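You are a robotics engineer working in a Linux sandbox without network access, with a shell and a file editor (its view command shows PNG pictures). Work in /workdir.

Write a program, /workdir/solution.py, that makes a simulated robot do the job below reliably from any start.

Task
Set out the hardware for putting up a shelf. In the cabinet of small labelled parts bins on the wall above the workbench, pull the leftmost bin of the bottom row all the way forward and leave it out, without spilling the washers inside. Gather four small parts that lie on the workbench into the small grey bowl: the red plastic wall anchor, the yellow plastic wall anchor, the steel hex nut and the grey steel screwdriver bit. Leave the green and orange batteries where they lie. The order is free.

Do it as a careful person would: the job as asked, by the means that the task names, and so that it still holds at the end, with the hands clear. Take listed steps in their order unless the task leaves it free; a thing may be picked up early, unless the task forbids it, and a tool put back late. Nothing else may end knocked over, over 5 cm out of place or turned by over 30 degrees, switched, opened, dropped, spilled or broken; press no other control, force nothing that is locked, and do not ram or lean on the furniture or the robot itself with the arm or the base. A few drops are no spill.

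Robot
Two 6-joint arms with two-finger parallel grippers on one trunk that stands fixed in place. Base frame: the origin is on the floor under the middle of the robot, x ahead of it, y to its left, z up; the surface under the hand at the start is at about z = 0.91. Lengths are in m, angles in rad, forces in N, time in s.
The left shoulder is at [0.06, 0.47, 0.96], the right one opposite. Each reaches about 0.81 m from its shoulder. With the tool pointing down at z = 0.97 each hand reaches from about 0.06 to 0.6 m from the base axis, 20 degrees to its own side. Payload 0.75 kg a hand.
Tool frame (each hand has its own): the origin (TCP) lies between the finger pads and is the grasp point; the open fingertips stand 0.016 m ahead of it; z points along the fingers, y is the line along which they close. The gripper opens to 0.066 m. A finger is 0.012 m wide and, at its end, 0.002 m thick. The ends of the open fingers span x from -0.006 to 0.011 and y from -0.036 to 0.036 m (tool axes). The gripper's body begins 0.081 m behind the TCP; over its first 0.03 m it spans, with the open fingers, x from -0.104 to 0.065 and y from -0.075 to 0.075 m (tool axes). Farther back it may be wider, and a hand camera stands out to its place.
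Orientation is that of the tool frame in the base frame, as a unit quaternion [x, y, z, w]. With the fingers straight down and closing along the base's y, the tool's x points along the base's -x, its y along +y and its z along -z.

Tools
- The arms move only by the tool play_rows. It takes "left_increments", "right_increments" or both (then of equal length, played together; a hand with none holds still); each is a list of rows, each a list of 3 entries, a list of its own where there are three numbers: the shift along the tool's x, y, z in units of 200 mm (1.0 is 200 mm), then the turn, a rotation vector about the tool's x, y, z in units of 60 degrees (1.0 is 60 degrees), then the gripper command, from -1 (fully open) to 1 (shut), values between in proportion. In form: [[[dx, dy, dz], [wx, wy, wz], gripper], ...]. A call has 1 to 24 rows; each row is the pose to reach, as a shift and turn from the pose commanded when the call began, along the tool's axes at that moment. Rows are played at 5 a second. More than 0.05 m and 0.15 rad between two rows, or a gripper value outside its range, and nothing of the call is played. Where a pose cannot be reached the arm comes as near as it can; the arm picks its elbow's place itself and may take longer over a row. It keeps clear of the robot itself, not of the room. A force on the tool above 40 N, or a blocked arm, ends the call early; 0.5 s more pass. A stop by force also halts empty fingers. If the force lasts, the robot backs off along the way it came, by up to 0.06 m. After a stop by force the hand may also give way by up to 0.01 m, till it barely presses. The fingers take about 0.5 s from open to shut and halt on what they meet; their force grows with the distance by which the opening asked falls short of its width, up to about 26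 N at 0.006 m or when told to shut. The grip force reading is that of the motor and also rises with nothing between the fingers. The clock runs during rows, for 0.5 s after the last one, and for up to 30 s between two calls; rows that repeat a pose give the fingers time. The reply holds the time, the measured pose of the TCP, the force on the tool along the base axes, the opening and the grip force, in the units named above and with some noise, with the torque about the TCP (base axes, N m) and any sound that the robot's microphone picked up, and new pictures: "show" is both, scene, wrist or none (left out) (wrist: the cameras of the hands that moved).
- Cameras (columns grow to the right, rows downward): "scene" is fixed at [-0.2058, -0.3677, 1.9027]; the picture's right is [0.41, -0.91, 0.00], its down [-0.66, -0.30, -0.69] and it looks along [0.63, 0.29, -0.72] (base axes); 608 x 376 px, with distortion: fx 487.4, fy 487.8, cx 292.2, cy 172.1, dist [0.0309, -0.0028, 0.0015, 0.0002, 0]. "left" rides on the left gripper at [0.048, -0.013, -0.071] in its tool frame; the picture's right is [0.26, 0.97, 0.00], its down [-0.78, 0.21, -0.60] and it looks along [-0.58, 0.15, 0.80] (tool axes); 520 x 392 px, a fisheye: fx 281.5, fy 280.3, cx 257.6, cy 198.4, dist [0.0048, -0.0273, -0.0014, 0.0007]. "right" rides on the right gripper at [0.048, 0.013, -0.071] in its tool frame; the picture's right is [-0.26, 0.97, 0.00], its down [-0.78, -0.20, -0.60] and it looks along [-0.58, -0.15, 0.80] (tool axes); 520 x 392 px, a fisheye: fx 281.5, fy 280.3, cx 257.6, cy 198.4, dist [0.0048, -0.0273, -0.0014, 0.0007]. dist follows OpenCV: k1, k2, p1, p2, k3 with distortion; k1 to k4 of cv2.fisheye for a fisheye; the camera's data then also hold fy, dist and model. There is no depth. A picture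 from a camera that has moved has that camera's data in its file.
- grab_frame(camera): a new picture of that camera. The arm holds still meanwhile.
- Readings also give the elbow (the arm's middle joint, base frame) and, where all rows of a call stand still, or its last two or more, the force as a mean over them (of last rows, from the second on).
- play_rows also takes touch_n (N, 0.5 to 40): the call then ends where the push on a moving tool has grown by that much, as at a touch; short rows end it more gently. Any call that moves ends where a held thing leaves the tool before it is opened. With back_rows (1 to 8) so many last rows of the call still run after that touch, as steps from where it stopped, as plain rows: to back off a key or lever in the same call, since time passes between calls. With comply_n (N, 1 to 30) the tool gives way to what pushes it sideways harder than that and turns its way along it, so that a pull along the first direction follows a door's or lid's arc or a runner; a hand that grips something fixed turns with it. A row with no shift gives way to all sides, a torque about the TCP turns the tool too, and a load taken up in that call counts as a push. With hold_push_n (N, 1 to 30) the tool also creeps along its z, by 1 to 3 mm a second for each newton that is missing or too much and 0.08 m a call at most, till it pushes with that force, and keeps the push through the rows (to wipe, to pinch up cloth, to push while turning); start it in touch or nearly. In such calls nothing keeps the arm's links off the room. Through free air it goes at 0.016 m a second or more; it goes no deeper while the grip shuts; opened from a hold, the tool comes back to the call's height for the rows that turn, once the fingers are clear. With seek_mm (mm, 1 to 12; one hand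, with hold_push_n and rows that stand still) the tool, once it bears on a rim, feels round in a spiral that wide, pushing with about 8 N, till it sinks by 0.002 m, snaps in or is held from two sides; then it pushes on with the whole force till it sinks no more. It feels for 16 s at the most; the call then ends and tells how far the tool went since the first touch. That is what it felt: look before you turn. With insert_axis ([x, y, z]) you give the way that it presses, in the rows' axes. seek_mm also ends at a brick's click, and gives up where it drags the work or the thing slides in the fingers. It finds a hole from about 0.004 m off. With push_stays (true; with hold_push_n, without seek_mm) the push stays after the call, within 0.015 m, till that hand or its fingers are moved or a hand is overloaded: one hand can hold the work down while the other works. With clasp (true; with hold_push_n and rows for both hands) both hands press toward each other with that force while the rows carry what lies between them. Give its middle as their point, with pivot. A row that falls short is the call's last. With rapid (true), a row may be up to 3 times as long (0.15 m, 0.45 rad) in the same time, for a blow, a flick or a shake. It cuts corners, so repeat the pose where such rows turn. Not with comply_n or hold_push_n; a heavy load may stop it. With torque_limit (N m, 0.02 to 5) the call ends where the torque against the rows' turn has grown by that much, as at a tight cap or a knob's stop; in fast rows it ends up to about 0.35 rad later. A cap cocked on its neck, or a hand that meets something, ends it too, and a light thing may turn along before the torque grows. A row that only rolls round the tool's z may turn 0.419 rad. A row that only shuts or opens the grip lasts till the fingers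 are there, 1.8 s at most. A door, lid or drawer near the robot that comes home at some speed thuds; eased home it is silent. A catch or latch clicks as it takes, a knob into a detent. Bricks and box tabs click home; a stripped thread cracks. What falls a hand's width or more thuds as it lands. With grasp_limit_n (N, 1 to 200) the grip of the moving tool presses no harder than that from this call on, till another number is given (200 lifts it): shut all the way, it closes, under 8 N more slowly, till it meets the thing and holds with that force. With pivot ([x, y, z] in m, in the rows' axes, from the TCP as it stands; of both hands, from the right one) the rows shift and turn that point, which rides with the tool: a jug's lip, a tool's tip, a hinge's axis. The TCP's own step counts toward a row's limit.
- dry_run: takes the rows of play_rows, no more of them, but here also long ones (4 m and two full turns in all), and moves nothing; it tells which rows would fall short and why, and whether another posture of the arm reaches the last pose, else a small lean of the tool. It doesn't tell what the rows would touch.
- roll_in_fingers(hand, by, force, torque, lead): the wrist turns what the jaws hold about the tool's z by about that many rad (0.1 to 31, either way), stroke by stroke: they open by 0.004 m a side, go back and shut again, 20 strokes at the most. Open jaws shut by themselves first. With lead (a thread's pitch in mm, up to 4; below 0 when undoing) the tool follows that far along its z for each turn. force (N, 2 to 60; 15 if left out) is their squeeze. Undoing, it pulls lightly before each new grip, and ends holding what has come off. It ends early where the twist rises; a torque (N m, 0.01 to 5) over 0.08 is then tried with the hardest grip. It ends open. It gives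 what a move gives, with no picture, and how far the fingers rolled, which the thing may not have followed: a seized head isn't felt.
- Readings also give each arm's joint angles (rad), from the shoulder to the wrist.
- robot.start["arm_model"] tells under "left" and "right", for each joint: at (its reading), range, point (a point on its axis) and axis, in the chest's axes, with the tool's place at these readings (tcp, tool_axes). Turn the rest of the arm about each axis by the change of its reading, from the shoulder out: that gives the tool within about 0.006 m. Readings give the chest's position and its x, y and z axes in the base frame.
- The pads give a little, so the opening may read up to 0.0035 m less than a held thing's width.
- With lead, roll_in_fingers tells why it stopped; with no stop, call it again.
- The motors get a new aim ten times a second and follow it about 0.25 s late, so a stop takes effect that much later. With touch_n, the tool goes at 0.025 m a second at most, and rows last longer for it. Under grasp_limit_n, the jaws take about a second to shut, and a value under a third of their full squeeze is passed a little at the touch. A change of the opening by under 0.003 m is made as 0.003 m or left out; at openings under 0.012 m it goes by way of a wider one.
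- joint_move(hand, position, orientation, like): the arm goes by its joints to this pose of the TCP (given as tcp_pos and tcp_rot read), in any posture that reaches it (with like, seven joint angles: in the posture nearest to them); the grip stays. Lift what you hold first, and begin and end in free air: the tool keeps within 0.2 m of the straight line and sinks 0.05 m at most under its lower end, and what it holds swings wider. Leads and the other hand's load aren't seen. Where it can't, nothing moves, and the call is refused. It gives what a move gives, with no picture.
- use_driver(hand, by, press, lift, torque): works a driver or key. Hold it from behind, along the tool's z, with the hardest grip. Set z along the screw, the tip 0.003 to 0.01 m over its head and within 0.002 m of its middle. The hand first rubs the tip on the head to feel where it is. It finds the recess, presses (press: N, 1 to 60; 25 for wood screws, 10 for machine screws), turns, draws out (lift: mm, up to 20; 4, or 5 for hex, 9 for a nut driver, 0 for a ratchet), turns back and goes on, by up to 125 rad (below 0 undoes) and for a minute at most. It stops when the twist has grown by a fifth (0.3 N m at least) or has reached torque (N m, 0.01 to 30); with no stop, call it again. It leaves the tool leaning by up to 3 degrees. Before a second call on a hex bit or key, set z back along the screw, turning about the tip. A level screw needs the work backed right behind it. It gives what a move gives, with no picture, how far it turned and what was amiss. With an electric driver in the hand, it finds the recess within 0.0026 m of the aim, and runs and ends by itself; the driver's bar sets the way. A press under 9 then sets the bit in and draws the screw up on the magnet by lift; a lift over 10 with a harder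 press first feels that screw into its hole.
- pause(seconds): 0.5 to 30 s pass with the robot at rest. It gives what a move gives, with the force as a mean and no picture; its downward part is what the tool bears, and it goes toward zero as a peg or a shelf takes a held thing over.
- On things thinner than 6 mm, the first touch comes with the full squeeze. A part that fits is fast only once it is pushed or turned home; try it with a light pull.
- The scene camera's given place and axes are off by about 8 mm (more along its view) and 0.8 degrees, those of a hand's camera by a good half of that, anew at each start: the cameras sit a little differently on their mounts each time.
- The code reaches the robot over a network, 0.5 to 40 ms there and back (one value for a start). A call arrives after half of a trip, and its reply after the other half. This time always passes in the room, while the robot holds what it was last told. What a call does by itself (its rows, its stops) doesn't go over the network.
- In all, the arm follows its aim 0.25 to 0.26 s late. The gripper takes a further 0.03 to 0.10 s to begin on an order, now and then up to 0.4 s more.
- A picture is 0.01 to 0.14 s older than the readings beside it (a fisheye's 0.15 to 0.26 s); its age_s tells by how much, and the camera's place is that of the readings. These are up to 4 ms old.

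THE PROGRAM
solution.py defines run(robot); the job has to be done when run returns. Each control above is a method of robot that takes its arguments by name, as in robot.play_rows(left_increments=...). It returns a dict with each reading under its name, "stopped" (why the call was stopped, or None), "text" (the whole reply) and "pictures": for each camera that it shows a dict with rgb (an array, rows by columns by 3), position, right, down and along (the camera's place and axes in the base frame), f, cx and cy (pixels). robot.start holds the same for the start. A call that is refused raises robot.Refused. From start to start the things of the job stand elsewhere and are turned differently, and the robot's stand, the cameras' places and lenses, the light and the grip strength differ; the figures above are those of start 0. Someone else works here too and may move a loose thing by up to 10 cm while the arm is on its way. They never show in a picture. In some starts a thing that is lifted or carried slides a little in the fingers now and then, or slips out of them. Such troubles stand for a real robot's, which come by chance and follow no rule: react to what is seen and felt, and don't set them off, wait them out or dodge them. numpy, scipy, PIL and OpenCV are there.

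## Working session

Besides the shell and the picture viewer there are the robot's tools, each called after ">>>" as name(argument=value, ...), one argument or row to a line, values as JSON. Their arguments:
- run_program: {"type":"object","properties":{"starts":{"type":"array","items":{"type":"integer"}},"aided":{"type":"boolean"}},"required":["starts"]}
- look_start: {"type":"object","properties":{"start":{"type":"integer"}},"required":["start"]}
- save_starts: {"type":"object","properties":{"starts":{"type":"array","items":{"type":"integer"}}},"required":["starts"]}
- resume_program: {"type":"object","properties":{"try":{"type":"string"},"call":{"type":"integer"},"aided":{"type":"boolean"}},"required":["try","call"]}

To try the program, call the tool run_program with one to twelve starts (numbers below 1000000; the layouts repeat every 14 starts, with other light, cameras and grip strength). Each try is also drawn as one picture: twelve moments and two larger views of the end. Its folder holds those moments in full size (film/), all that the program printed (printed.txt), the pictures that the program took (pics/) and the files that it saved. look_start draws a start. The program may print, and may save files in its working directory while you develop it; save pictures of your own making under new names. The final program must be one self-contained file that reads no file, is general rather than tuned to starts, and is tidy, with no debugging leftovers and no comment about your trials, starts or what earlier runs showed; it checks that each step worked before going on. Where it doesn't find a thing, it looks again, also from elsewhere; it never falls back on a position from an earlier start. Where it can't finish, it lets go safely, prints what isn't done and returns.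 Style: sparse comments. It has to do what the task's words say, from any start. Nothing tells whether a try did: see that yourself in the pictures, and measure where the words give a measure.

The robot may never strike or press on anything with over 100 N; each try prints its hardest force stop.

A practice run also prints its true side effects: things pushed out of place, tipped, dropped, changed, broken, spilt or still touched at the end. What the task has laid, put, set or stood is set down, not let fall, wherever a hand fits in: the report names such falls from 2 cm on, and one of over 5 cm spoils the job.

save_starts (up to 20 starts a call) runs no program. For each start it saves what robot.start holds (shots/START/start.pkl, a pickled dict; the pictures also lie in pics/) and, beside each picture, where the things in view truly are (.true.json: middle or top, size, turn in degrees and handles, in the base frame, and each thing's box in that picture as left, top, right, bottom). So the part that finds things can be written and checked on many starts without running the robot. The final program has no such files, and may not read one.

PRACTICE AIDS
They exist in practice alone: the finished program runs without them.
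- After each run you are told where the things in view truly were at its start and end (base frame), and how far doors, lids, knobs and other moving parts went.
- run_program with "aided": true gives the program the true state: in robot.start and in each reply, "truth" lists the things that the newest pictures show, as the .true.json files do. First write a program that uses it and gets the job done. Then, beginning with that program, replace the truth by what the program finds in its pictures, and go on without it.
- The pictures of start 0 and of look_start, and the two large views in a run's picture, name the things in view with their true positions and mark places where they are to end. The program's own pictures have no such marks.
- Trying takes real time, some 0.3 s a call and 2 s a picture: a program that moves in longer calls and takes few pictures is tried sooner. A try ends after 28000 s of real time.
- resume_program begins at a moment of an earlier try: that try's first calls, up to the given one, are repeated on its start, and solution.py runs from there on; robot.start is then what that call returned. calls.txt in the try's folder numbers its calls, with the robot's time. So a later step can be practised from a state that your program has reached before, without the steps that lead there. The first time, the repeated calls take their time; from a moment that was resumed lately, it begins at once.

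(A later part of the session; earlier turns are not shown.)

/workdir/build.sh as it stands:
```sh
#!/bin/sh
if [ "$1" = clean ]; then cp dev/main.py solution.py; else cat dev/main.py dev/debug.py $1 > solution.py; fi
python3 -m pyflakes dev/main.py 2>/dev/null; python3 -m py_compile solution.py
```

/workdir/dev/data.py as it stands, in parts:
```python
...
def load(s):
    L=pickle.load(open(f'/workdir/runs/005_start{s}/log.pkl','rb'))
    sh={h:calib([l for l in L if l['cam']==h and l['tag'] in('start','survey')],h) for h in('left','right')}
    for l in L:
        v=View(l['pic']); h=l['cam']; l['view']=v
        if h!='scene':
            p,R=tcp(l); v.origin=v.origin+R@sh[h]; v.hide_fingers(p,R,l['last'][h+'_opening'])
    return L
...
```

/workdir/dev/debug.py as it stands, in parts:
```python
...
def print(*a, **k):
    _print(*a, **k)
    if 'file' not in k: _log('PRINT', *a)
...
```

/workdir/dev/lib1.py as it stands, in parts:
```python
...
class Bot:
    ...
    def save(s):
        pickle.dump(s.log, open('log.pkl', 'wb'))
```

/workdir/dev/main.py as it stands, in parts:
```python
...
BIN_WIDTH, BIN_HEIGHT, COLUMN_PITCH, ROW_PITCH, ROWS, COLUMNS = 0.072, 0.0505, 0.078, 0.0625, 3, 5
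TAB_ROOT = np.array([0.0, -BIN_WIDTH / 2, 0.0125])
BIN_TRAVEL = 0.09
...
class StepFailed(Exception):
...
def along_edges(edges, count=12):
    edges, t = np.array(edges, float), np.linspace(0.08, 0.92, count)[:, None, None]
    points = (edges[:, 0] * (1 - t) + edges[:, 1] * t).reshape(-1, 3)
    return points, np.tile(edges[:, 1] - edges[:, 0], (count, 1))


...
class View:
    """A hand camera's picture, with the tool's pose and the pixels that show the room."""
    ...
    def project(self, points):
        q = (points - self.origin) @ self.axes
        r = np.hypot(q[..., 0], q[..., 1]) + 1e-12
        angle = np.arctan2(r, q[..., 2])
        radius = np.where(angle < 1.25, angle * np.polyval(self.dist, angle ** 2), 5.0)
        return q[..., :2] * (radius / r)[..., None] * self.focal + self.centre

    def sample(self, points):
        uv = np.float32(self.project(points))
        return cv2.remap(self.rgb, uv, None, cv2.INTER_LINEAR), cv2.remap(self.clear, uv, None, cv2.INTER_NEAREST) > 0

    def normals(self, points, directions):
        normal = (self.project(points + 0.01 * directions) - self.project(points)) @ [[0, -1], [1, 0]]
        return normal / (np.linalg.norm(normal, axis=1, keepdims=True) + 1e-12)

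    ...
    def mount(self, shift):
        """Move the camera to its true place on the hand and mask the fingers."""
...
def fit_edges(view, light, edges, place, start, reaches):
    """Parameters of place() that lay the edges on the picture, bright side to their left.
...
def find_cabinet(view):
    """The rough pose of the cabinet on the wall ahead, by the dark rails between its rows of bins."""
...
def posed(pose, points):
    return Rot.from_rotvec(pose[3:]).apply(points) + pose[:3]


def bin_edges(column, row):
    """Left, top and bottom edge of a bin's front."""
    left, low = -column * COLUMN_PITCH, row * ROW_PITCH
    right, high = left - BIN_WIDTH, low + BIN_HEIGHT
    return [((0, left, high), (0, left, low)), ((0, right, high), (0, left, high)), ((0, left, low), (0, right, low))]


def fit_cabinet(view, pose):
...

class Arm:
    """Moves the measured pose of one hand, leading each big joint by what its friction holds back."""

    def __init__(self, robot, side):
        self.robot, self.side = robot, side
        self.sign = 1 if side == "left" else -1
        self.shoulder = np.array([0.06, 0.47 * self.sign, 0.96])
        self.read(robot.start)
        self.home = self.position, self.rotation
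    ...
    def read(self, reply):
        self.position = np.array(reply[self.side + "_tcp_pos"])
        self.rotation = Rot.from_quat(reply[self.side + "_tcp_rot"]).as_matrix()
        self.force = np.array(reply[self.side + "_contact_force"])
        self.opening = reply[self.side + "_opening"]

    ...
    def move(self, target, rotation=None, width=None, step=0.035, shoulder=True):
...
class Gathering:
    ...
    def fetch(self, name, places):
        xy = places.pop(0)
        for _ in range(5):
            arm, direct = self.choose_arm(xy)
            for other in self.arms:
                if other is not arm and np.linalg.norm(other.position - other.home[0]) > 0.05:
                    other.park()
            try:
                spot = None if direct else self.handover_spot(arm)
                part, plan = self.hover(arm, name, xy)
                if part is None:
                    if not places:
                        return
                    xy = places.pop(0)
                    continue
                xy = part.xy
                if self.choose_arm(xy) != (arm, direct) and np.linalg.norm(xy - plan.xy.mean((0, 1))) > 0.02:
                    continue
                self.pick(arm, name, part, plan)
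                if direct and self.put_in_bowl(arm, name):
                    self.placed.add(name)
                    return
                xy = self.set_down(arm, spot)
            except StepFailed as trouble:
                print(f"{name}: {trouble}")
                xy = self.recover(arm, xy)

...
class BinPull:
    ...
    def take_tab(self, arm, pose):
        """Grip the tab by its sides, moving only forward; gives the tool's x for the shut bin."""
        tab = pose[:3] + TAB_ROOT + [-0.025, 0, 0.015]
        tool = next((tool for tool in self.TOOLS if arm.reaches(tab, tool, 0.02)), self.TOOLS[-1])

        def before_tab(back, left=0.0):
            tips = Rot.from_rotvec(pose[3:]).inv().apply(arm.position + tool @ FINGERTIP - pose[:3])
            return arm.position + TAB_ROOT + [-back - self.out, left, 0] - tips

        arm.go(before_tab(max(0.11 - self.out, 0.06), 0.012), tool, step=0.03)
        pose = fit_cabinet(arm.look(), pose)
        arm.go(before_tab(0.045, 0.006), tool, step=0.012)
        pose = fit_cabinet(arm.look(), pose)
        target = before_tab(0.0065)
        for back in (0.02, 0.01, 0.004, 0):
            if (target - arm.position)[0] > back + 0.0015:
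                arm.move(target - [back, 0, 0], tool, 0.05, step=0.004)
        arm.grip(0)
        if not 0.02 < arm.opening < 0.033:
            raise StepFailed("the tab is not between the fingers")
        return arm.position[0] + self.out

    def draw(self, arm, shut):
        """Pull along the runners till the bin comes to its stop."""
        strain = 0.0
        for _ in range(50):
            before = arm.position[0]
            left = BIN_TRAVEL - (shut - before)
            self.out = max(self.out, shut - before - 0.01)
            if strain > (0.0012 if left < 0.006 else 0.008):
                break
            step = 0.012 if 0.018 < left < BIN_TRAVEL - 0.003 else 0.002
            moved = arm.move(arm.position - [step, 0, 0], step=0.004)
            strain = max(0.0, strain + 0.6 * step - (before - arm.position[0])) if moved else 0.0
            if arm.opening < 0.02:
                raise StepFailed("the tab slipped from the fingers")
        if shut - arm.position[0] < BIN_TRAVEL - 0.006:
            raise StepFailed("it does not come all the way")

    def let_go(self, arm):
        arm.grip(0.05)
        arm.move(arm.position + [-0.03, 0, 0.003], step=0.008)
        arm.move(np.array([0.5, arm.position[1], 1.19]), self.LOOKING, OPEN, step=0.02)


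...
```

```bash
cd /workdir && grep -E "take_tab|let_go|PRINT|fit_ed" runs/010_start13/log.txt | sed -e 's/stopped in row//; s/(right hand): the force on the tool passed its limit//; s/<try_from//' | cut -c1-125 | sed -n '18,90p' | grep -v "let_go t" | grep -v " L \[ 1 -1  1\] lean 79 d5[23]"; cat > t14.py <<'EOF'
import pickle, sys, numpy as np, cv2
sys.path.insert(0, 'dev')
import main as M
from PIL import Image
run = sys.argv[1]
P = pickle.load(open(f'runs/{run}/log.pkl', 'rb'))
ims = []
for i in map(int, sys.argv[2:]):
    p = P[i]; v = M.View(p['pic'], *p['pose']).mount(p['shift'])
    if 'look_for' in p['tag']:
        pose = M.find_cabinet(v); continue
    try: pose = M.fit_cabinet(v, pose)
    except Exception as e: print(e)
    im = cv2.resize(p['pic']['rgb'], None, fx=1.25, fy=1.25)
    pts, _ = M.along_edges([e for c in range(4) for r in range(3) for e in M.bin_edges(c, r)], 20)
    for u in v.project(M.posed(pose, pts)): cv2.circle(im, tuple(np.int32(u * 1.25 + 0.6)), 1, (255, 0, 0), -1)
    print(i, pose.round(4)); ims.append(im)
Image.fromarray(np.vstack([np.hstack(ims[k:k + 2]) for k in range(0, len(ims), 2)])).save('v/a.png')
EOF
grep -E "PIC" runs/010_start13/log.txt | tail -22 | awk '{printf "%s:%s ", $3, substr($4,1,4)}'
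```

```text
261 r take_tab t351 [ 653.4 -568.2 1143.8] e [ 1.8  1.  -5.6] L [ 1 -1  1] lean 78 d467 F [-13  -2  -3] 0.0654 
262 PIC 67 take_tab 
    fit_edges [ 0.7709 -0.5426  1.1288  0.0522 -0.008  -0.0591] hit 13.0 of 18.8
PRINT bin: the bins could not be made out
270 r take_tab t364 [ 654.1 -567.4 1139.6] e [ 0.6  0.2 -8.3] L [ 1 -1  1] lean 78 d466 F [-14   0  -2] 0.0654 
271 PIC 70 take_tab 
    fit_edges [ 0.7706 -0.5432  1.1288  0.0509 -0.007  -0.0536] hit 13.0 of 18.6
PRINT bin: the bins could not be made out
279 r take_tab t377 [ 657.3 -564.8 1149.3] e [2.6 3.1 0.7] L [ 1 -1  1] lean 79 d470 F [-14  -1  -2] 0.0654 
280 PIC 73 take_tab 
    fit_edges [ 0.7556 -0.5426  1.1278  0.0485  0.0512 -0.0068] hit 15.6 of 19.4
281 r take_tab t379 [ 698.4 -572.2 1149.3] e [ 2.2  0.5 -1.2] L [ 1 -1  1] lean 79 d507 F [-16   2  -2] 0.0654 
282 PIC 74 take_tab 
    fit_edges [ 0.7571 -0.5435  1.1268  0.0427  0.0504 -0.0024] hit 14.9 of 17.2
283 r take_tab t381 [ 715.5 -582.9 1147.5] e [-0.9 -2.9  0.2] L [-1 -1  1] lean 79 d524 F [-16   2  -3] 0.0505 
286 r take_tab t384 [ 736.3 -579.5 1146.1] e [-0.1  0.5 -1.2] L [ 1 -1  1] lean 79 d541 F [-18   2  -1] 0.0505 
287 r grip<take_tab t385 [ 737.  -572.8 1145.7] e [ 0.6  7.2 -1.6] L [ 0 -1  0] lean 79 d541 F [-9  1 -3] 0.0 STOP  1  at 40 
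PRINT bin: the tab is not between the fingers
295 r take_tab t397 [ 659.8 -568.6 1150.2] e [ 2.6 -0.7  0.4] L [ 1 -1  1] lean 79 d475 F [-13  -1  -2] 0.066 
296 PIC 77 take_tab 
    fit_edges [ 0.7553 -0.5429  1.1283  0.0469  0.052  -0.0041] hit 15.7 of 19.4
297 r take_tab t399 [ 695.6 -575.4 1149.7] e [-0.4 -2.2 -1.1] L [ 1 -1  1] lean 79 d505 F [-15   1  -2] 0.066 
298 PIC 78 take_tab 
    fit_edges [ 0.7573 -0.5428  1.1267  0.0428  0.0498 -0.0005] hit 15.3 of 17.8
302 r take_tab t404 [ 736.4 -579.2 1146.9] e [-0.2  0.3 -0.2] L [ 1 -1  1] lean 79 d542 F [-18   2  -1] 0.0499 
303 r grip<take_tab t405 [ 737.2 -575.3 1146.2] e [ 0.6  4.2 -0.9] L [ 1 -1  1] lean 79 d542 F [-23   2  -3] 0.0 
PRINT bin: the tab is not between the fingers
311 r take_tab t418 [ 657.3 -569.7 1147.6] e [ 3.2 -0.5 -1.3] L [ 1 -1  1] lean 79 d471 F [-14  -1  -2] 0.066 
312 PIC 81 take_tab 
    fit_edges [ 0.7724 -0.5421  1.1294  0.048  -0.0229 -0.04  ] hit 13.8 of 19.2
313 r take_tab t420 [ 709.1 -569.8 1144.3] e [-1.9 -1.1 -0.9] L [ 1 -1  1] lean 79 d515 F [-15   0  -1] 0.066 
314 PIC 82 take_tab 
    fit_edges [ 0.7738 -0.5423  1.1279  0.0507 -0.0305 -0.0168] hit 12.0 of 16.8
315 r take_tab t422 [ 732.8 -578.2 1144.5] e [ 1.3 -0.2 -0. ] L [-1 -1  1] lean 79 d537 F [-18   3  -1] 0.0499 
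316 r take_tab t424 [ 742.1 -578.5 1142.5] e [ 0.6 -0.5 -2. ] L [ 1 -1  1] lean 79 d545 F [-18   2  -1] 0.0499 
317 r take_tab t424 [ 747.4 -577.4 1144.7] e [-0.1  0.6  0.2] L [ 1 -1  1] lean 79 d550 F [-18   2  -1] 0.0499 
318 r take_tab t425 [ 752.4 -577.7 1144.7] e [0.9 0.3 0.2] L [ 1 -1  1] lean 79 d554 F [-20   1  -2] 0.0499 
319 r grip<take_tab t427 [ 753.2 -578.2 1144.6] e [ 1.7 -0.2  0.1] L [ 1 -1  1] lean 79 d555 F [-6 -1  2] 0.0273 
PRINT Done: the four parts are in the bowl and the bin is out.
61:look 62:look 63:take 64:take 65:look 66:look 67:take 68:look 69:look 70:take 71:look 72:look 73:take 74:take 75:look 76:look 77:take 78:take 79:look 80:look 81:take 82:take 
```

```bash
cd /workdir && python3 t14.py 010_start13 62 63 64 80 81 82
```

```text
63 [ 0.7556 -0.5436  1.1275  0.0461  0.0482 -0.0082]
64 [ 0.757  -0.5434  1.1268  0.0434  0.0504 -0.0014]
81 [ 0.7724 -0.5421  1.1294  0.048  -0.0229 -0.04  ]
82 [ 0.7738 -0.5423  1.1279  0.0507 -0.0305 -0.0168]
```

View /workdir/v/a.png

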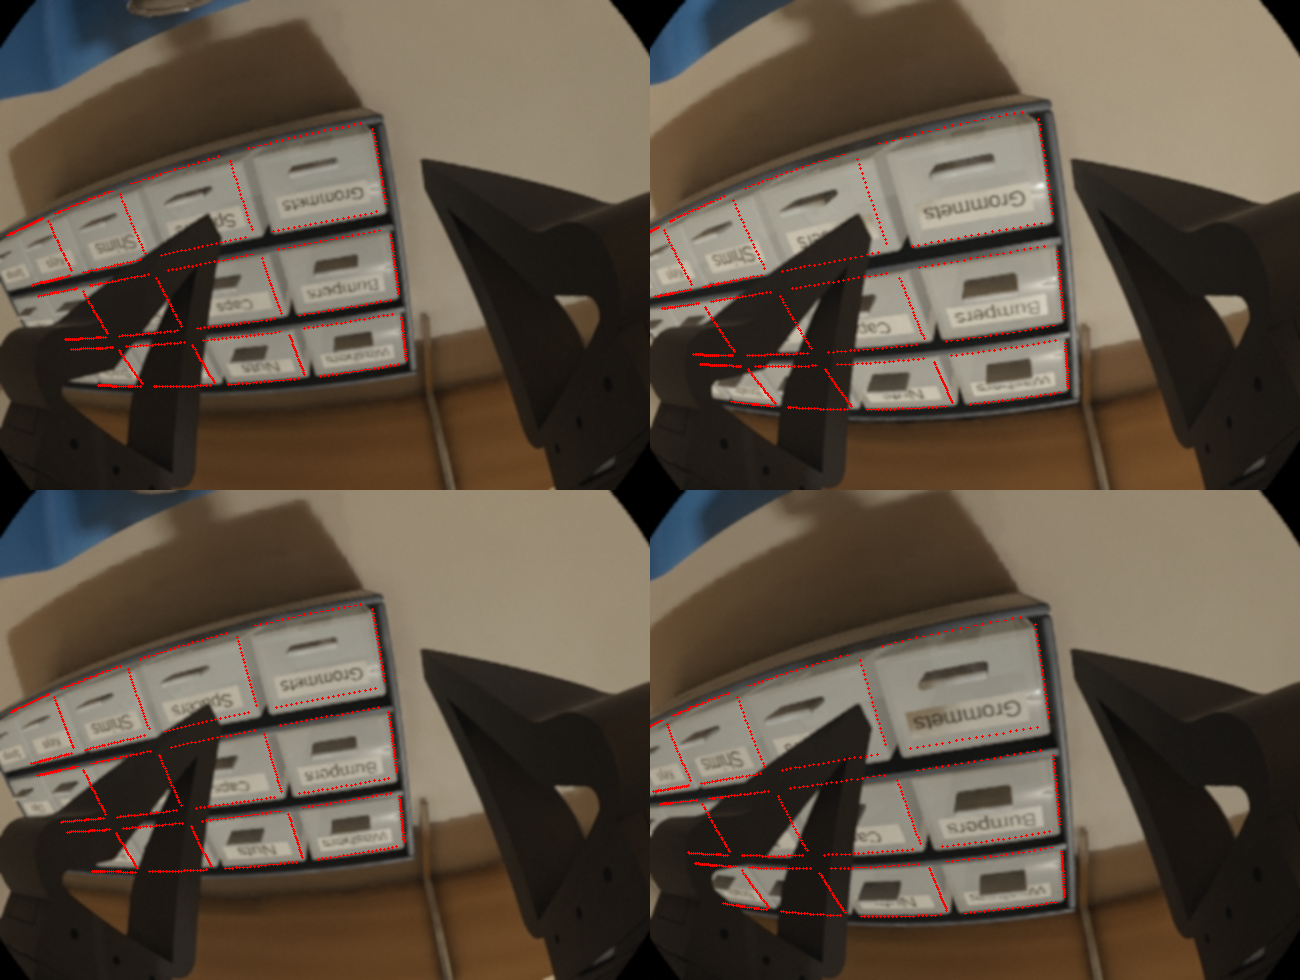

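```bash
cd /workdir && python3 -c "
import json,glob
for f in glob.glob('shots/3/pics/*scene*.true.json'):
    for t in json.load(open(f)) if isinstance(json.load(open(f)),list) else json.load(open(f)).get('things',[]):
        if 'drawer' in str(t) and 'grommets' in str(t): print(t)
"; cat > t15.py <<'EOF'
import pickle, sys, numpy as np, cv2
sys.path.insert(0, 'dev')
import main as M
from PIL import Image
ims = []
for run, i, pose in (('008_start3', 39, None), ('010_start13', 82, [0.7738, -0.5423, 1.1279, 0.0507, -0.0305, -0.0168])):
    P = pickle.load(open(f'runs/{run}/log.pkl', 'rb'))
    p = P[i]; v = M.View(p['pic'], *p['pose']).mount(p['shift'])
    if pose is None:
        w = M.View(P[37]['pic'], *P[37]['pose']).mount(p['shift']); pose = M.find_cabinet(w)
        w = M.View(P[38]['pic'], *P[38]['pose']).mount(p['shift']); pose = M.fit_cabinet(v, M.fit_cabinet(w, pose))
    pose = np.array(pose); print(pose.round(4), 'cam', M.Rot.from_rotvec(pose[3:]).inv().apply(v.origin - pose[:3]).round(3))
    z, y = np.mgrid[0.2:-0.025:-0.00025, 0.025:-0.13:-0.00025]
    pts = M.posed(pose, np.c_[0 * y.ravel(), y.ravel(), z.ravel()]).reshape(*y.shape, 3)
    im = np.clip(255 * (v.sample(pts)[0] / 190) ** 0.7, 0, 255).astype(np.uint8)
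    e, _ = M.along_edges([e for c in range(2) for r in range(3) for e in M.bin_edges(c, r)], 14)
    for q in e: cv2.circle(im, (int((0.025 - q[1]) / 0.00025), int((0.2 - q[2]) / 0.00025)), 1, (255, 0, 0), -1)
    ims.append(im)
Image.fromarray(np.hstack(ims)).save('v/a.png')
EOF
python3 t15.py
```

```text
{'name': 'grommets drawer', 'centre': [0.826, -0.424, 1.146], 'handles': [[0.757, -0.424, 1.142]], 'moves': 'slides', 'axis': [-1.0, 0.0, 0.0], 'now': 0.0, 'shut_open': [0.0, 0.09], 'box': [480, 130, 527, 169]}
[ 0.7669 -0.383   1.1325 -0.0537 -0.0296  0.0383] cam [-0.131 -0.006 -0.01 ]
[ 0.7738 -0.5423  1.1279  0.0507 -0.0305 -0.0168] cam [-0.149 -0.017 -0.013]
```

View /workdir/v/a.png

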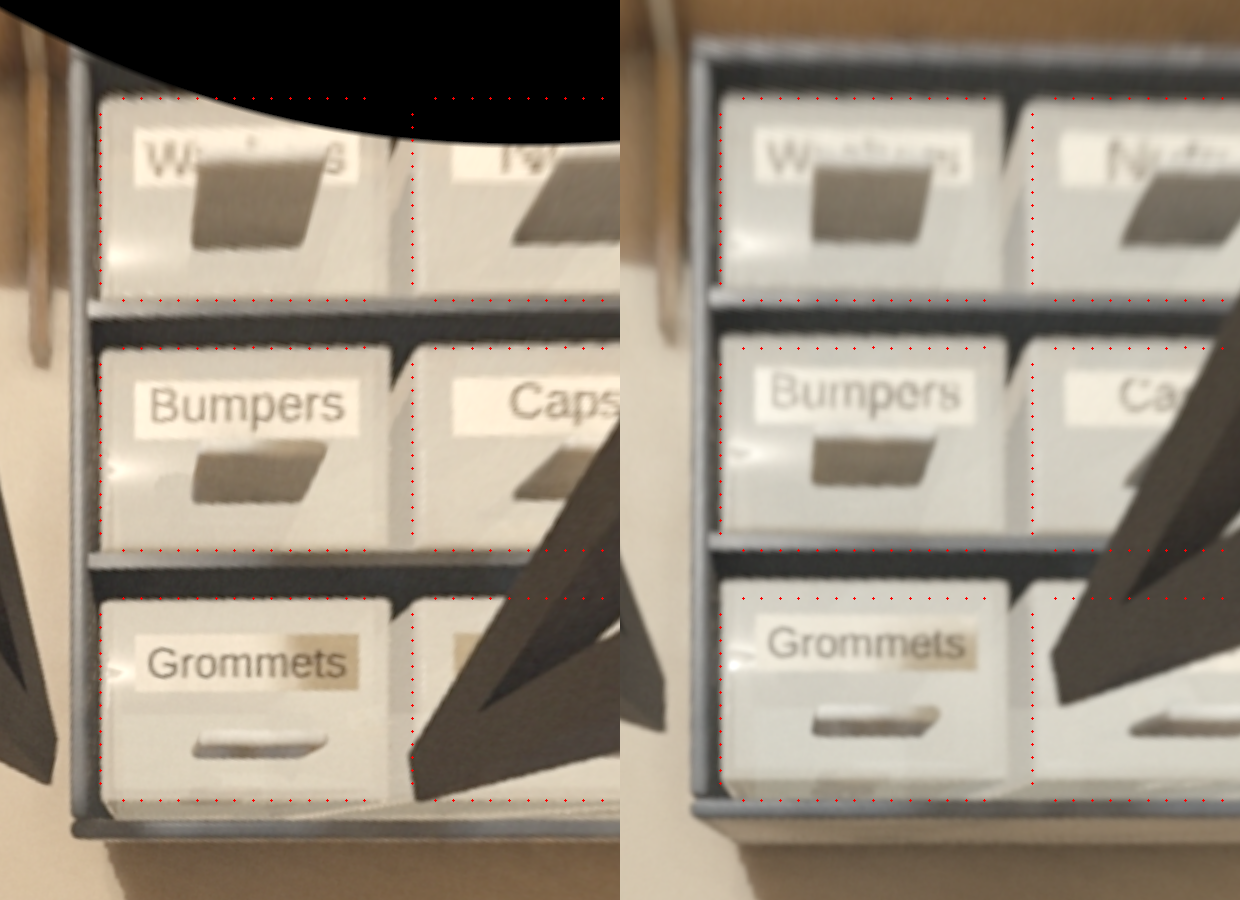

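```bash
cd /workdir && python3 -c "
import json,glob,pickle
seen=set()
def show(L,tag):
    for t in L or []:
        if ('drawer' in t['name'] or 'cabinet' in t['name'] or 'washer' in t['name']) and (t['name'],) not in seen:
            seen.add((t['name'],)); print(tag,t)
for f in sorted(glob.glob('shots/*/pics/*.true.json')):
    j=json.load(open(f)); show(j if isinstance(j,list) else j.get('things'),f[:9])
for f in glob.glob('runs/00[2-5]*/log.pkl'):
    try:
        for p in pickle.load(open(f,'rb')):
            if isinstance(p,dict) and p.get('truth'): show(p['truth'],f[5:16])
    except Exception as e: print(f,e)
" | cut -c1-250; for r in runs/00[5-8]* runs/010*; do echo $r $(python3 -c "
import pickle,sys
try:
    P=pickle.load(open('$r/log.pkl','rb')); print([(i,p['tag'][:4]) for i,p in enumerate(P) if p['pose'][0][0]>0.47 and p['pose'][0][2]>1.1 and p['cam']=='right'])
except Exception as e: print('err',e)" | tr -d "' " | cut -c1-200); done
```

```text
shots/0/p {'name': 'grommets drawer', 'centre': [0.826, -0.474, 1.146], 'handles': [[0.757, -0.474, 1.142]], 'moves': 'slides', 'axis': [-1.0, 0.0, 0.0], 'now': 0.0, 'shut_open': [0.0, 0.09]}
005_start17 {'name': 'workbench top drawer', 'centre': [0.495, 0.2, 0.754], 'handles': [[0.259, 0.2, 0.775]], 'moves': 'slides', 'axis': [-1.0, 0.0, 0.0], 'now': 0.0, 'shut_open': [0.0, 0.42]}
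005_start17 {'name': 'caps drawer', 'centre': [0.826, -0.502, 1.209], 'handles': [[0.757, -0.502, 1.204]], 'moves': 'slides', 'axis': [-1.0, 0.0, 0.0], 'now': 0.0, 'shut_open': [0.0, 0.09]}
005_start17 {'name': 'bumpers drawer', 'centre': [0.826, -0.424, 1.209], 'handles': [[0.757, -0.424, 1.204]], 'moves': 'slides', 'axis': [-1.0, 0.0, 0.0], 'now': 0.0, 'shut_open': [0.0, 0.09]}
005_start17 {'name': 'flat washer', 'centre': [0.824, -0.439, 1.259], 'size': [0.022, 0.019, 0.002], 'yaw': -105.0, 'tilt': 0, 'foot_top_z': [1.258, 1.26]}
005_start17 {'name': 'spacers drawer', 'centre': [0.826, -0.502, 1.146], 'handles': [[0.757, -0.502, 1.142]], 'moves': 'slides', 'axis': [-1.0, 0.0, 0.0], 'now': 0.0, 'shut_open': [0.0, 0.09]}
005_start17 {'name': 'washers drawer', 'centre': [0.826, -0.424, 1.271], 'handles': [[0.757, -0.424, 1.266]], 'moves': 'slides', 'axis': [-1.0, 0.0, 0.0], 'now': 0.0, 'shut_open': [0.0, 0.09]}
005_start17 {'name': 'nuts drawer', 'centre': [0.826, -0.502, 1.271], 'handles': [[0.757, -0.502, 1.266]], 'moves': 'slides', 'axis': [-1.0, 0.0, 0.0], 'now': 0.0, 'shut_open': [0.0, 0.09]}
005_start13 {'name': 'shims drawer', 'centre': [0.826, -0.73, 1.146], 'handles': [[0.757, -0.73, 1.142]], 'moves': 'slides', 'axis': [-1.0, 0.0, 0.0], 'now': 0.0, 'shut_open': [0.0, 0.09]}
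005_start13 {'name': 'eyes drawer', 'centre': [0.826, -0.73, 1.209], 'handles': [[0.757, -0.73, 1.204]], 'moves': 'slides', 'axis': [-1.0, 0.0, 0.0], 'now': 0.0, 'shut_open': [0.0, 0.09]}
005_start1/ {'name': 'paint cupboard drawer', 'centre': [0.492, -0.6, 0.753], 'handles': [[0.259, -0.6, 0.775]], 'moves': 'slides', 'axis': [-1.0, 0.0, 0.0], 'now': 0.0, 'shut_open': [0.0, 0.42]}
runs/005_start1 errpose
runs/005_start13 errpose
runs/005_start17 errpose
runs/005_start3 errpose
runs/005_start6 errpose
runs/005_start9 errpose
runs/006_start13 [(63,look),(64,look),(65,pull),(66,pull),(67,look),(68,look),(69,pull),(70,pull),(71,look),(72,look)]
runs/006_start3 [(36,look),(37,look),(38,pull),(39,pull),(40,look),(41,look),(42,pull),(43,pull),(44,look),(45,look),(46,pull),(47,pull),(48,pull)]
runs/007_start13 err[Errno2]Nosuchfileordirectory:runs/007_start13/log.pkl
runs/007_start3 err[Errno2]Nosuchfileordirectory:runs/007_start3/log.pkl
runs/008_start13 [(61,look),(62,look),(63,pull),(64,pull),(65,look),(66,look),(67,pull),(68,pull),(69,look),(70,look)]
runs/008_start3 [(36,look),(37,look),(38,pull),(39,pull),(40,pull)]
runs/010_start13 [(61,look),(62,look),(63,take),(64,take),(65,look),(66,look),(67,take),(68,look),(69,look),(70,take),(71,look),(72,look),(73,take),(74,take),(75,look),(76,look),(77,take),(78,take),(79,look),(80,look)
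```

```bash
cd /workdir && cat > t16.py <<'EOF'
import pickle, sys, numpy as np, cv2
sys.path.insert(0, 'dev')
import main as M
from scipy.optimize import least_squares
np.set_printoptions(precision=4, suppress=True, linewidth=200)
def cab_views(runs):
    out = []
    for run in runs:
        P = pickle.load(open(f'runs/{run}/log.pkl', 'rb')); pose = None
        for i, p in enumerate(P):
            if p['cam'] != 'right' or p['pose'][0][0] < 0.47 or p['pose'][0][2] < 1.1: continue
            v = M.View(p['pic'], *p['pose']).mount(p['shift'])
            if 'look_for' in p['tag']: pose = M.find_cabinet(v)
            elif p['pose'][0][0] > 0.6 and pose is not None: out.append((run, i, v, pose))
    return out
def model(g):
    w, h, tz, tl, tw = g; E = []; K = []
    for c in range(4):
        for r in range(3):
            m, z = -0.036 - c * 0.078, r * 0.0625
            E.append(((0, m - w / 2, z + h), (0, m + w / 2, z + h))); K.append('top%d' % r)
            E.append(((0, m + w / 2, z + h), (0, m + w / 2, z))); K.append('left' if c == 0 else 'left_')
            if c < 3:
                q = [(0, m + tw / 2, z + tz), (-tl, m + tw / 2, z + tz), (-tl, m - tw / 2, z + tz), (0, m - tw / 2, z + tz)]
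                for k in range(4):
                    if r > 0 or k == 3: E.append((q[k], q[(k + 1) % 4])); K.append(('tl', 'tf', 'tr', 'root')[k] + str(r))
    return E, np.array(K)
def measure(view, pose, E, reach):
    points, directions = M.along_edges(E)
    placed = M.posed(pose, points)
    uv, normal = view.project(placed), view.normals(placed, M.posed(pose, points + directions) - placed)
    steps = np.arange(-reach - 1, reach + 1.1, 0.5)
    probes = np.float32(uv[:, None] + steps[:, None] * normal[:, None])
    profile = cv2.remap(view.light, probes, None, cv2.INTER_LINEAR)
    clear = cv2.remap(view.clear, probes, None, cv2.INTER_NEAREST).all(1)
    rise = profile[:, 4:] - profile[:, :-4]
    good = clear & (rise.max(1) > 0.08)
    weight = np.maximum(rise - 0.7 * rise.max(1, keepdims=True), 0) + 1e-9
    return uv + normal * (weight @ steps[2:-2] / weight.sum(1))[:, None], normal, good, rise.max(1), clear
if __name__ == '__main__':
    V = cab_views(['006_start13', '006_start3', '008_start13', '008_start3', '010_start13'])
    pickle.dump(V, open('/tmp/cabviews.pkl', 'wb'))
    g = np.array([0.072, 0.0505, 0.011, 0.016, 0.028]); E, K = model(g); poses = []
    for run, i, v, p0 in V:
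        p, hit, clear = M.fit_edges(v, v.light, E, M.posed, p0, (12, 8, 5, 3, 2))
        print(run, i, p, '%.1f/%.1f' % (hit.sum(), clear.sum())); poses.append(p)
EOF
python3 t16.py
```

```text
006_start13 65 [ 0.7706 -0.5418  1.1295  0.0484  0.0076 -0.0095] 22.5/28.2
006_start13 66 [ 0.7716 -0.5412  1.1284  0.0453  0.0199 -0.0089] 20.2/25.3
006_start13 69 [ 0.7689 -0.5416  1.1294  0.0478  0.0146 -0.0108] 22.6/28.7
006_start13 70 [ 0.7718 -0.5415  1.1279  0.0457  0.0189 -0.0097] 20.2/25.4
006_start3 38 [ 0.7656 -0.382   1.1368 -0.0535 -0.0205  0.0307] 24.2/29.8
006_start3 39 [ 0.7685 -0.3853  1.1336 -0.0531 -0.0212  0.0198] 21.4/26.1
006_start3 42 [ 0.7651 -0.3806  1.1369 -0.0492 -0.0165  0.0256] 21.8/29.2
006_start3 43 [ 0.7673 -0.3851  1.1329 -0.0536 -0.0205  0.02  ] 22.2/26.3
006_start3 46 [ 0.7647 -0.3801  1.1367 -0.0521 -0.0162  0.0314] 24.8/30.8
006_start3 47 [ 0.7655 -0.3839  1.1342 -0.055  -0.0253  0.0197] 20.7/25.5
008_start13 63 [ 0.7766 -0.5425  1.1288  0.0536  0.0007 -0.0111] 24.8/29.6
008_start13 64 [ 0.7698 -0.5415  1.1292  0.0465  0.0144 -0.0084] 20.2/25.3
008_start13 67 [ 0.779  -0.5415  1.1278  0.052  -0.0004 -0.0109] 23.1/27.6
008_start13 68 [ 0.7695 -0.5415  1.1286  0.0468  0.0144 -0.0086] 20.8/25.1
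008_start3 38 [ 0.7726 -0.38    1.1343 -0.053  -0.0219  0.029 ] 20.2/28.6
008_start3 39 [ 0.7658 -0.3832  1.1318 -0.0556 -0.0348  0.0264] 18.9/22.5
010_start13 63 [ 0.7708 -0.5428  1.1347  0.0503 -0.0046 -0.0038] 24.8/29.7
010_start13 64 [ 0.7697 -0.5423  1.1331  0.0479  0.0021 -0.0019] 22.2/26.8
010_start13 67 [ 0.7711 -0.5429  1.1346  0.0521 -0.0068 -0.0049] 24.8/29.8
010_start13 70 [ 0.7712 -0.5434  1.135   0.051  -0.0064 -0.0046] 24.8/29.2
010_start13 73 [ 0.7701 -0.5423  1.1338  0.051  -0.0005 -0.0065] 22.9/27.9
010_start13 74 [ 0.7696 -0.5425  1.1329  0.047   0.003  -0.0025] 21.9/26.7
010_start13 77 [ 0.7702 -0.5422  1.1345  0.0509 -0.0018 -0.0041] 24.3/29.3
010_start13 78 [ 0.77   -0.5416  1.133   0.0476  0.0019 -0.0005] 23.8/28.5
010_start13 81 [ 0.7701 -0.5423  1.1344  0.0475 -0.0025 -0.0037] 25.2/30.0
010_start13 82 [ 0.7697 -0.5428  1.1321  0.0483  0.0033 -0.0014] 21.2/25.4
```

```bash
cd /workdir && cat > t17.py <<'EOF'
from t16 import *
V = [x for x in pickle.load(open('/tmp/cabviews.pkl', 'rb')) if x[0][:3] == '010' or x[2].position[0] > 0.69][::1]
g = np.array([0.072, 0.0505, 0.011, 0.016, 0.028]); E, K = model(g)
poses = [M.fit_edges(v, v.light, E, M.posed, p0, (12, 8, 5, 3, 2))[0] for _, _, v, p0 in V]
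for reach in (4, 3, 2, 2):
    E, K = model(g)
    ms = [measure(v, p, E, reach) for (_, _, v, _), p in zip(V, poses)]
    def res(v, p, pts, m): return m[2] * np.sum((v.project(M.posed(p, pts)) - m[0]) * m[1], 1)
    def inner(g):
        pts = M.along_edges(model(g)[0])[0]
        fits = [least_squares(lambda p: res(x[2], p, pts, m), p, loss='soft_l1', f_scale=0.5, x_scale=0.001, max_nfev=6) for x, p, m in zip(V, poses, ms)]
        return fits
    r = least_squares(lambda g: np.concatenate([f.fun for f in inner(g)]), g, loss='soft_l1', f_scale=0.5, x_scale=0.001, diff_step=0.005, max_nfev=3)
    g = r.x; fits = inner(g); poses = [f.x for f in fits]; print(g * 1000)
KK = np.tile(K, 12)
for k in sorted(set(K)):
    e = np.concatenate([f.fun[(KK == k) & m[2]] for f, m in zip(fits, ms)]); c = np.concatenate([m[3][(KK == k) & m[4]] for m in ms])
    print('%-6s n %4d med %.2f mad %.2f contrast %s' % (k, len(e), np.median(e), np.median(np.abs(e - np.median(e))), np.percentile(c, [10, 50]).round(2)))
for x, p in list(zip(V, poses))[::2]: print(x[0], x[1], p)
EOF
time python3 t17.py
```

```text
[72.3171 50.5539 11.1462 16.5815 27.3051]
[72.2197 50.5743 11.1465 16.6427 27.0939]
[72.2097 50.5805 11.1463 16.6329 27.0955]
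[72.2111 50.5807 11.148  16.6336 27.0957]
left   n  648 med -0.17 mad 0.14 contrast [0.54 0.64]
left_  n  520 med 0.31 mad 0.23 contrast [0.04 0.09]
root0  n  604 med -0.45 mad 0.15 contrast [0.27 0.37]
root1  n  245 med 0.33 mad 0.12 contrast [0.36 0.41]
root2  n  422 med 0.51 mad 0.12 contrast [0.39 0.45]
tf1    n  223 med 0.02 mad 0.19 contrast [0.18 0.34]
tf2    n  398 med 0.09 mad 0.19 contrast [0.34 0.38]
tl1    n  308 med 0.01 mad 0.28 contrast [0.25 0.37]
tl2    n  432 med 0.02 mad 0.29 contrast [0.31 0.39]
top0   n  355 med 0.35 mad 0.14 contrast [0.82 0.89]
top1   n  347 med -0.09 mad 0.16 contrast [0.85 0.9 ]
top2   n  378 med -0.19 mad 0.08 contrast [0.82 0.87]
tr1    n  216 med -0.04 mad 0.14 contrast [0.3  0.37]
tr2    n  331 med 0.05 mad 0.16 contrast [0.3  0.39]
006_start13 66 [ 0.7736 -0.541   1.1286  0.0463  0.0096 -0.0089]
006_start3 39 [ 0.7704 -0.3851  1.134  -0.0518 -0.0318  0.0226]
006_start3 47 [ 0.7673 -0.3837  1.1345 -0.0535 -0.0361  0.0229]
008_start13 68 [ 0.7711 -0.5414  1.1288  0.0473  0.0057 -0.0074]
010_start13 63 [ 0.7723 -0.5429  1.1349  0.0505 -0.0117 -0.0033]
010_start13 67 [ 0.7723 -0.543   1.1347  0.0518 -0.0125 -0.0038]
010_start13 73 [ 0.772  -0.5423  1.1341  0.0507 -0.0097 -0.0053]
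010_start13 77 [ 0.7719 -0.5422  1.1348  0.0509 -0.0095 -0.0039]
010_start13 81 [ 0.7717 -0.5423  1.1347  0.0478 -0.0098 -0.0038]
real	0m12.410s
user	0m13.121s
sys	0m0.222s
```

```bash
cd /workdir && python3 - <<'EOF'
s = open('dev/main.py').read()
a, b = s.index('def bin_edges('), s.index('class Arm:')
s = s[:a] + '''def cabinet_edges():
    """The cabinet's left side, twice for weight, then the bins' tops and the shaded undersides of their tabs."""
    sides = [((0, 0, row * ROW_PITCH + BIN_HEIGHT), (0, 0, row * ROW_PITCH)) for row in range(ROWS)]
    top = np.array([(0, -BIN_WIDTH, BIN_HEIGHT), (0, 0, BIN_HEIGHT)])
    tab = TAB_ROOT + np.array([(0, -1, -1), (0, 1, -1), (-2, 1, -1), (-2, -1, -1), (0, -1, -1)]) * TAB_SIZE / 2
    edges = []
    for column, row in np.ndindex(COLUMNS - 1, ROWS):
        corner = [0, -column * COLUMN_PITCH, row * ROW_PITCH]
        edges += [top + corner] + [tab[k:k + 2] + corner for k in range(4 if row else 1)]
    return 2 * sides + edges


def fit_cabinet(view, pose):
    pose, hit, clear = fit_edges(view, view.light, cabinet_edges(), posed, pose, (12, 8, 5, 3, 2))
    if hit.sum() < 0.65 * clear.sum() or hit[:ROWS].sum() < 0.6:
        raise StepFailed("the bins could not be made out")
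    return pose


''' + s[b:]
s = s.replace("TAB_ROOT = np.array([0.0, -BIN_WIDTH / 2, 0.0125])", "TAB_ROOT, TAB_SIZE = np.array([0.0, -BIN_WIDTH / 2, 0.0125]), np.array([0.0167, 0.0272, 0.0027])")
s = s.replace("target = before_tab(0.0065)", "target = before_tab(0.007)")
a, b = s.index('    def draw('), s.index('    def let_go(')
s = s[:a] + '''    def draw(self, arm, shut):
        """Pull along the runners till the bin comes to its stop."""
        drag = []
        for _ in range(40):
            left = BIN_TRAVEL - (shut - arm.position[0])
            self.out = max(self.out, BIN_TRAVEL - left - 0.01)
            step = 0.012 if 0.022 < left < BIN_TRAVEL - 0.003 else 0.0015
            moved = arm.move(arm.position - [step, 0, 0], step=0.004)
            if arm.opening < 0.02:
                raise StepFailed("the tab slipped from the fingers")
            drag.append(arm.force[0])
            if left < 0.012 and (not moved or drag[-1] > np.median(drag[-7:]) + 8):
                return
            if not moved:
                break
        raise StepFailed("it does not come all the way")

''' + s[b:]
open('dev/main.py', 'w').write(s)
EOF
./build.sh; cat > t18.py <<'EOF'
from t16 import *
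for run, i, v, p0 in pickle.load(open('/tmp/cabviews.pkl', 'rb'))[::2]:
    p, hit, clear = M.fit_edges(v, v.light, M.cabinet_edges(), M.posed, p0, (12, 8, 5, 3, 2))
    rng = np.random.default_rng(i); bad = 0
    for k in range(8):
        q, h, c = M.fit_edges(v, v.light, M.cabinet_edges(), M.posed, p + rng.uniform(-1, 1, 6) * [.015, .008, .008, .03, .04, .04], (12, 8, 5, 3, 2))
        if np.abs(q - p)[:3].max() > 0.002: bad += 1; print('      off', q - p, '%.2f' % (h.sum() / c.sum()))
    print(run, i, p, '%.2f %.1f' % (hit.sum() / clear.sum(), hit[:3].sum()), bad)
EOF
python3 t18.py;  grep -v -E "PIC|find_bowl|fit_edges" runs/010_start13/log.txt | sed -e 's/<fetch//; s/put_in_bowl/put/' | cut -c1-125 | sed -n 22,75p
```

```text
006_start13 65 [ 0.7717 -0.5416  1.1295  0.0508  0.0013 -0.0119] 0.92 3.0 0
      off [ 0.0217  0.0016 -0.0195  0.0028 -0.1195 -0.0155] 0.44
      off [ 0.0443  0.0023 -0.0081  0.0076 -0.1345 -0.0286] 0.37
006_start13 69 [ 0.7704 -0.5415  1.1295  0.0494  0.0072 -0.0132] 0.91 3.0 2
006_start3 38 [ 0.767  -0.3817  1.137  -0.0503 -0.0268  0.0246] 0.92 3.0 0
006_start3 42 [ 0.7664 -0.3804  1.1369 -0.0477 -0.0241  0.0245] 0.92 3.0 0
006_start3 46 [ 0.7658 -0.3799  1.1368 -0.0503 -0.0221  0.0283] 0.92 3.0 0
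008_start13 63 [ 0.7779 -0.5424  1.1289  0.0552 -0.0063 -0.013 ] 0.96 3.0 0
008_start13 67 [ 0.7802 -0.5414  1.1279  0.0534 -0.0071 -0.0115] 0.98 3.0 0
008_start3 38 [ 0.7741 -0.3796  1.1344 -0.0506 -0.0304  0.0276] 0.82 1.7 0
010_start13 63 [ 0.7719 -0.5427  1.1348  0.0513 -0.0104 -0.0042] 0.99 3.0 0
      off [-0.0387 -0.0021 -0.0069 -0.0001  0.0119  0.0025] 0.33
010_start13 67 [ 0.7722 -0.5428  1.1347  0.0532 -0.0121 -0.006 ] 0.99 3.0 1
010_start13 73 [ 0.7712 -0.5422  1.1339  0.0521 -0.0058 -0.0089] 1.00 3.0 0
010_start13 77 [ 0.7715 -0.5421  1.1346  0.052  -0.0077 -0.0056] 0.99 3.0 0
010_start13 81 [ 0.7713 -0.5422  1.1346  0.0489 -0.0081 -0.0058] 0.99 3.0 0
    find_parts hex nut 1.00 [ 357.8 -287. ] 26
20 r pick t31 [ 361.9 -285.2  950.8] e [0.5 0.1 0.8] L [-1 -1 -1] lean 0 d402 F [-2  0  6] 0.036 
    find_parts hex nut 0.99 [ 358.8 -287.1] 25
22 r pick t33 [ 362.4 -285.6  940.1] e [-0.  -0.3  0.1] L [-1  0 -1] lean 1 d394 F [4 1 6] 0.036 
23 r pick t34 [ 363.3 -284.9  935.4] e [0.9 0.4 1.4] L [-1  0 -1] lean 2 d390 F [4 1 6] 0.036 
24 r lower<pick t35 [ 363.1 -286.2  933. ] e [ 0.4 -1.  -0.6] L [-1  0 -1] lean 2 d388 F [3 2 6] 0.036 
25 r lower<pick t36 [ 362.7 -286.4  931. ] e [ 0.1 -0.8 -0.2] L [ 1  0 -1] lean 2 d386 F [ 3 -1  6] 0.036 
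26 r lower<pick t36 [ 362.3 -285.1  928. ] e [-0.2  0.6 -1.2] L [ 1  0 -1] lean 3 d384 F [4 0 6] 0.036 
27 r lower<pick t37 [ 362.3 -285.6  927.4] e [-0.1 -0.3  1.2] L [-1  0 -1] lean 3 d383 F [3 1 6] 0.036 
28 r lower<pick t38 [ 362.5 -285.8  927.1] e [ 0.1 -0.4  1.5] L [-1  0 -1] lean 3 d382 F [ 2  0 13] 0.0357 
29 r lower<pick t39 [ 363.2 -285.3  927.3] e [ 0.7  0.5 -0.2] L [-1  0  1] lean 3 d382 F [-7 -1 -4] 0.036 
    find_parts hex nut 0.82 [ 360.6 -287. ] 25; 0.26 [ 402.3 -279.9] -17
31 r grip<pick t41 [ 364.4 -284.4  927.4] e [ 1.9  1.4 -0.1] L [-1  0  1] lean 4 d382 F [-4  0 -2] 0.0205 
32 r rise<pick t43 [ 364.8 -284.2 1010.2] e [ 0.4  0.2 -4.8] L [-1  1  1] lean 3 d426 F [ 4 -1 -7] 0.0205 
33 r put t45 [ 375.2 -165.2 1013.4] e [-2.6 -0.6 -1.6] L [ 1 -1  1] lean 0 d507 F [-16   0  -7] 0.0205 
35 r put t46 [ 382.6 -162.6  990.7] e [0.3 0.5 1.7] L [-1 -1 -1] lean 1 d503 F [0 0 6] 0.0205 
37 r put t48 [ 384.1 -163.3  958.1] e [ 0.3 -0.2 -0.9] L [-1 -1 -1] lean 0 d489 F [1 0 6] 0.0205 
38 r put t50 [ 385.  -163.   949.8] e [1.2 0.1 2.8] L [-1  0 -1] lean 1 d484 F [7 0 5] 0.0205 
39 r lower<put t50 [ 383.1 -162.5  946.1] e [-1.   0.6 -1.9] L [ 1  0 -1] lean 1 d481 F [ 8 -1  6] 0.0205 
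40 r lower<put t51 [ 383.9 -162.2  945.7] e [0.3 0.8 1.4] L [-1  0 -1] lean 1 d481 F [8 1 6] 0.0205 
41 r lower<put t52 [ 383.8 -164.8  941.6] e [-0.  -1.9 -2.3] L [-1  0 -1] lean 1 d478 F [9 1 6] 0.0205 
42 r lower<put t53 [ 384.2 -164.   941.5] e [ 0.4 -0.4  1.7] L [ 1  0 -1] lean 1 d479 F [ 9 -1  6] 0.0205 
43 r lower<put t53 [ 382.9 -161.9  938.8] e [-1.   1.5 -0.9] L [ 1  0 -1] lean 1 d477 F [10 -1  6] 0.0205 
44 r grip<put t54 [ 382.1 -161.9  938. ] e [-1.8  1.5 -1.7] L [ 1  0 -1] lean 1 d476 F [10  1  6] 0.0325 
45 r put t56 [ 381.5 -161.  1015.1] e [-0.6  0.9  0.1] L [1 1 1] lean 2 d508 F [ 3 -1 -7] 0.0325 
46 r hover t58 [ 400.8 -272.3 1050.1] e [1.2 0.8 0.1] L [-1  1 -1] lean 0 d490 F [16  0  2] 0.0657 
    find_parts screwdriver bit 0.98 [ 407.2 -269.6] 47
48 r pick t61 [ 408.2 -269.5 1012.4] e [-1.7 -2.9  1.4] L [ 1 -1 -1] lean 0 d475 F [-1  0  6] 0.0232 
49 r pick t62 [ 410.6 -266.3  974.7] e [ 0.7  0.3 -1.3] L [ 1 -1 -1] lean 0 d459 F [0 0 6] 0.0232 
    find_parts screwdriver bit 0.96 [ 410.7 -268.6] 46; 0.35 [ 410.5 -268.8] 46
51 r pick t64 [ 414.2 -266.5  951.2] e [ 0.8 -0.8  1.2] L [-1 -1 -1] lean 0 d450 F [-1  0  6] 0.0232 
    find_parts screwdriver bit 0.86 [ 410.9 -268.5] 46; 0.32 [ 410.4 -269. ] 46
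53 r pick t66 [ 414.4 -265.8  942.3] e [ 0.8 -0.2  2.3] L [ 1  0 -1] lean 1 d445 F [5 0 6] 0.0232 
54 r pick t67 [ 414.  -264.8  935.3] e [0.4 0.8 1.3] L [ 1  0 -1] lean 2 d438 F [ 4 -1  6] 0.0232 
55 r lower<pick t68 [ 413.2 -265.5  932.6] e [-0.5 -0.2 -0.9] L [-1  0 -1] lean 2 d436 F [5 0 5] 0.0232 
56 r lower<pick t68 [ 413.4 -265.3  931.7] e [-0.1  0.2  0.9] L [-1  0 -1] lean 2 d436 F [ 2 -1  4] 0.0232 
57 r lower<pick t69 [ 413.9 -265.1  929. ] e [ 0.4  0.4 -0.9] L [-1  0 -1] lean 3 d434 F [4 1 5] 0.0232 
58 r lower<pick t70 [ 413.7 -265.4  927.8] e [0.  0.  0.6] L [-1  0 -1] lean 3 d433 F [3 0 6] 0.0232 
59 r lower<pick t70 [ 413.7 -265.5  927.1] e [0.1 0.  1.1] L [-1  0 -1] lean 3 d432 F [ 5  3 10] 0.0232 
60 r lower<pick t71 [ 413.8 -265.6  927. ] e [ 0.2 -0.1  1.7] L [-1  0 -1] lean 3 d432 F [ 3  1 15] 0.0236 
61 r lower<pick t72 [ 413.8 -265.6  927.1] e [ 0.   0.  -0.3] L [-1  0  1] lean 3 d432 F [-4  0  2] 0.0236 
    find_parts screwdriver bit 0.92 [ 412.  -269.3] 47; 0.34 [ 411.9 -269.3] 47; 0.28 [ 411.3 -269.9] 47
63 r grip<pick t74 [ 415.6 -265.5  927.5] e [1.8 0.1 0.1] L [-1  0  1] lean 3 d432 F [-1  1  1] 0.0053 
64 r rise<pick t76 [ 414.  -266.6 1007.8] e [-1.6 -1.1 -7.2] L [-1  1  1] lean 3 d469 F [ 3  0 -7] 0.0053 
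65 r put t78 [ 371.3 -147.3 1014.3] e [-0.5  2.3 -0.7] L [ 1 -1  1] lean 0 d515 F [-17   0  -7] 0.0053 
67 r put t80 [ 368.8 -152.9  992.2] e [-1.5 -1.8  0.2] L [-1  1 -1] lean 0 d501 F [20  1  5] 0.0053 
69 r put t82 [ 371.5 -150.6  962.3] e [1.2 0.5 0.3] L [-1 -1 -1] lean 1 d492 F [1 0 6] 0.0053 
70 r put t83 [ 370.8 -151.2  949.9] e [ 0.5 -0.1 -0.1] L [-1  0 -1] lean 0 d484 F [9 0 4] 0.0053 
71 r lower<put t84 [ 370.4 -151.2  948.8] e [-0.1 -0.1  0.7] L [ 1  0 -1] lean 0 d483 F [9 1 5] 0.0053 
72 r lower<put t85 [ 370.3 -151.   947.1] e [-0.   0.1  0.1] L [ 1  0 -1] lean 0 d482 F [9 1 6] 0.0053 
73 r lower<put t86 [ 369.4 -151.5  944.6] e [-0.9 -0.4 -0.7] L [ 1  0 -1] lean 0 d480 F [10  0  5] 0.0053 
74 r lower<put t86 [ 370.8 -151.4  943.1] e [ 0.8 -0.2  0.3] L [-1  0 -1] lean 1 d479 F [8 0 4] 0.0053 
75 r lower<put t87 [ 368.9 -151.1  940.1] e [-1.6  0.1 -1.2] L [ 1  0 -1] lean 1 d477 F [10  0  6] 0.0053 
76 r grip<put t88 [ 368.6 -151.5  937. ] e [-1.9 -0.3 -4.3] L [ 1  0 -1] lean 1 d475 F [12  0  5] 0.017 
```

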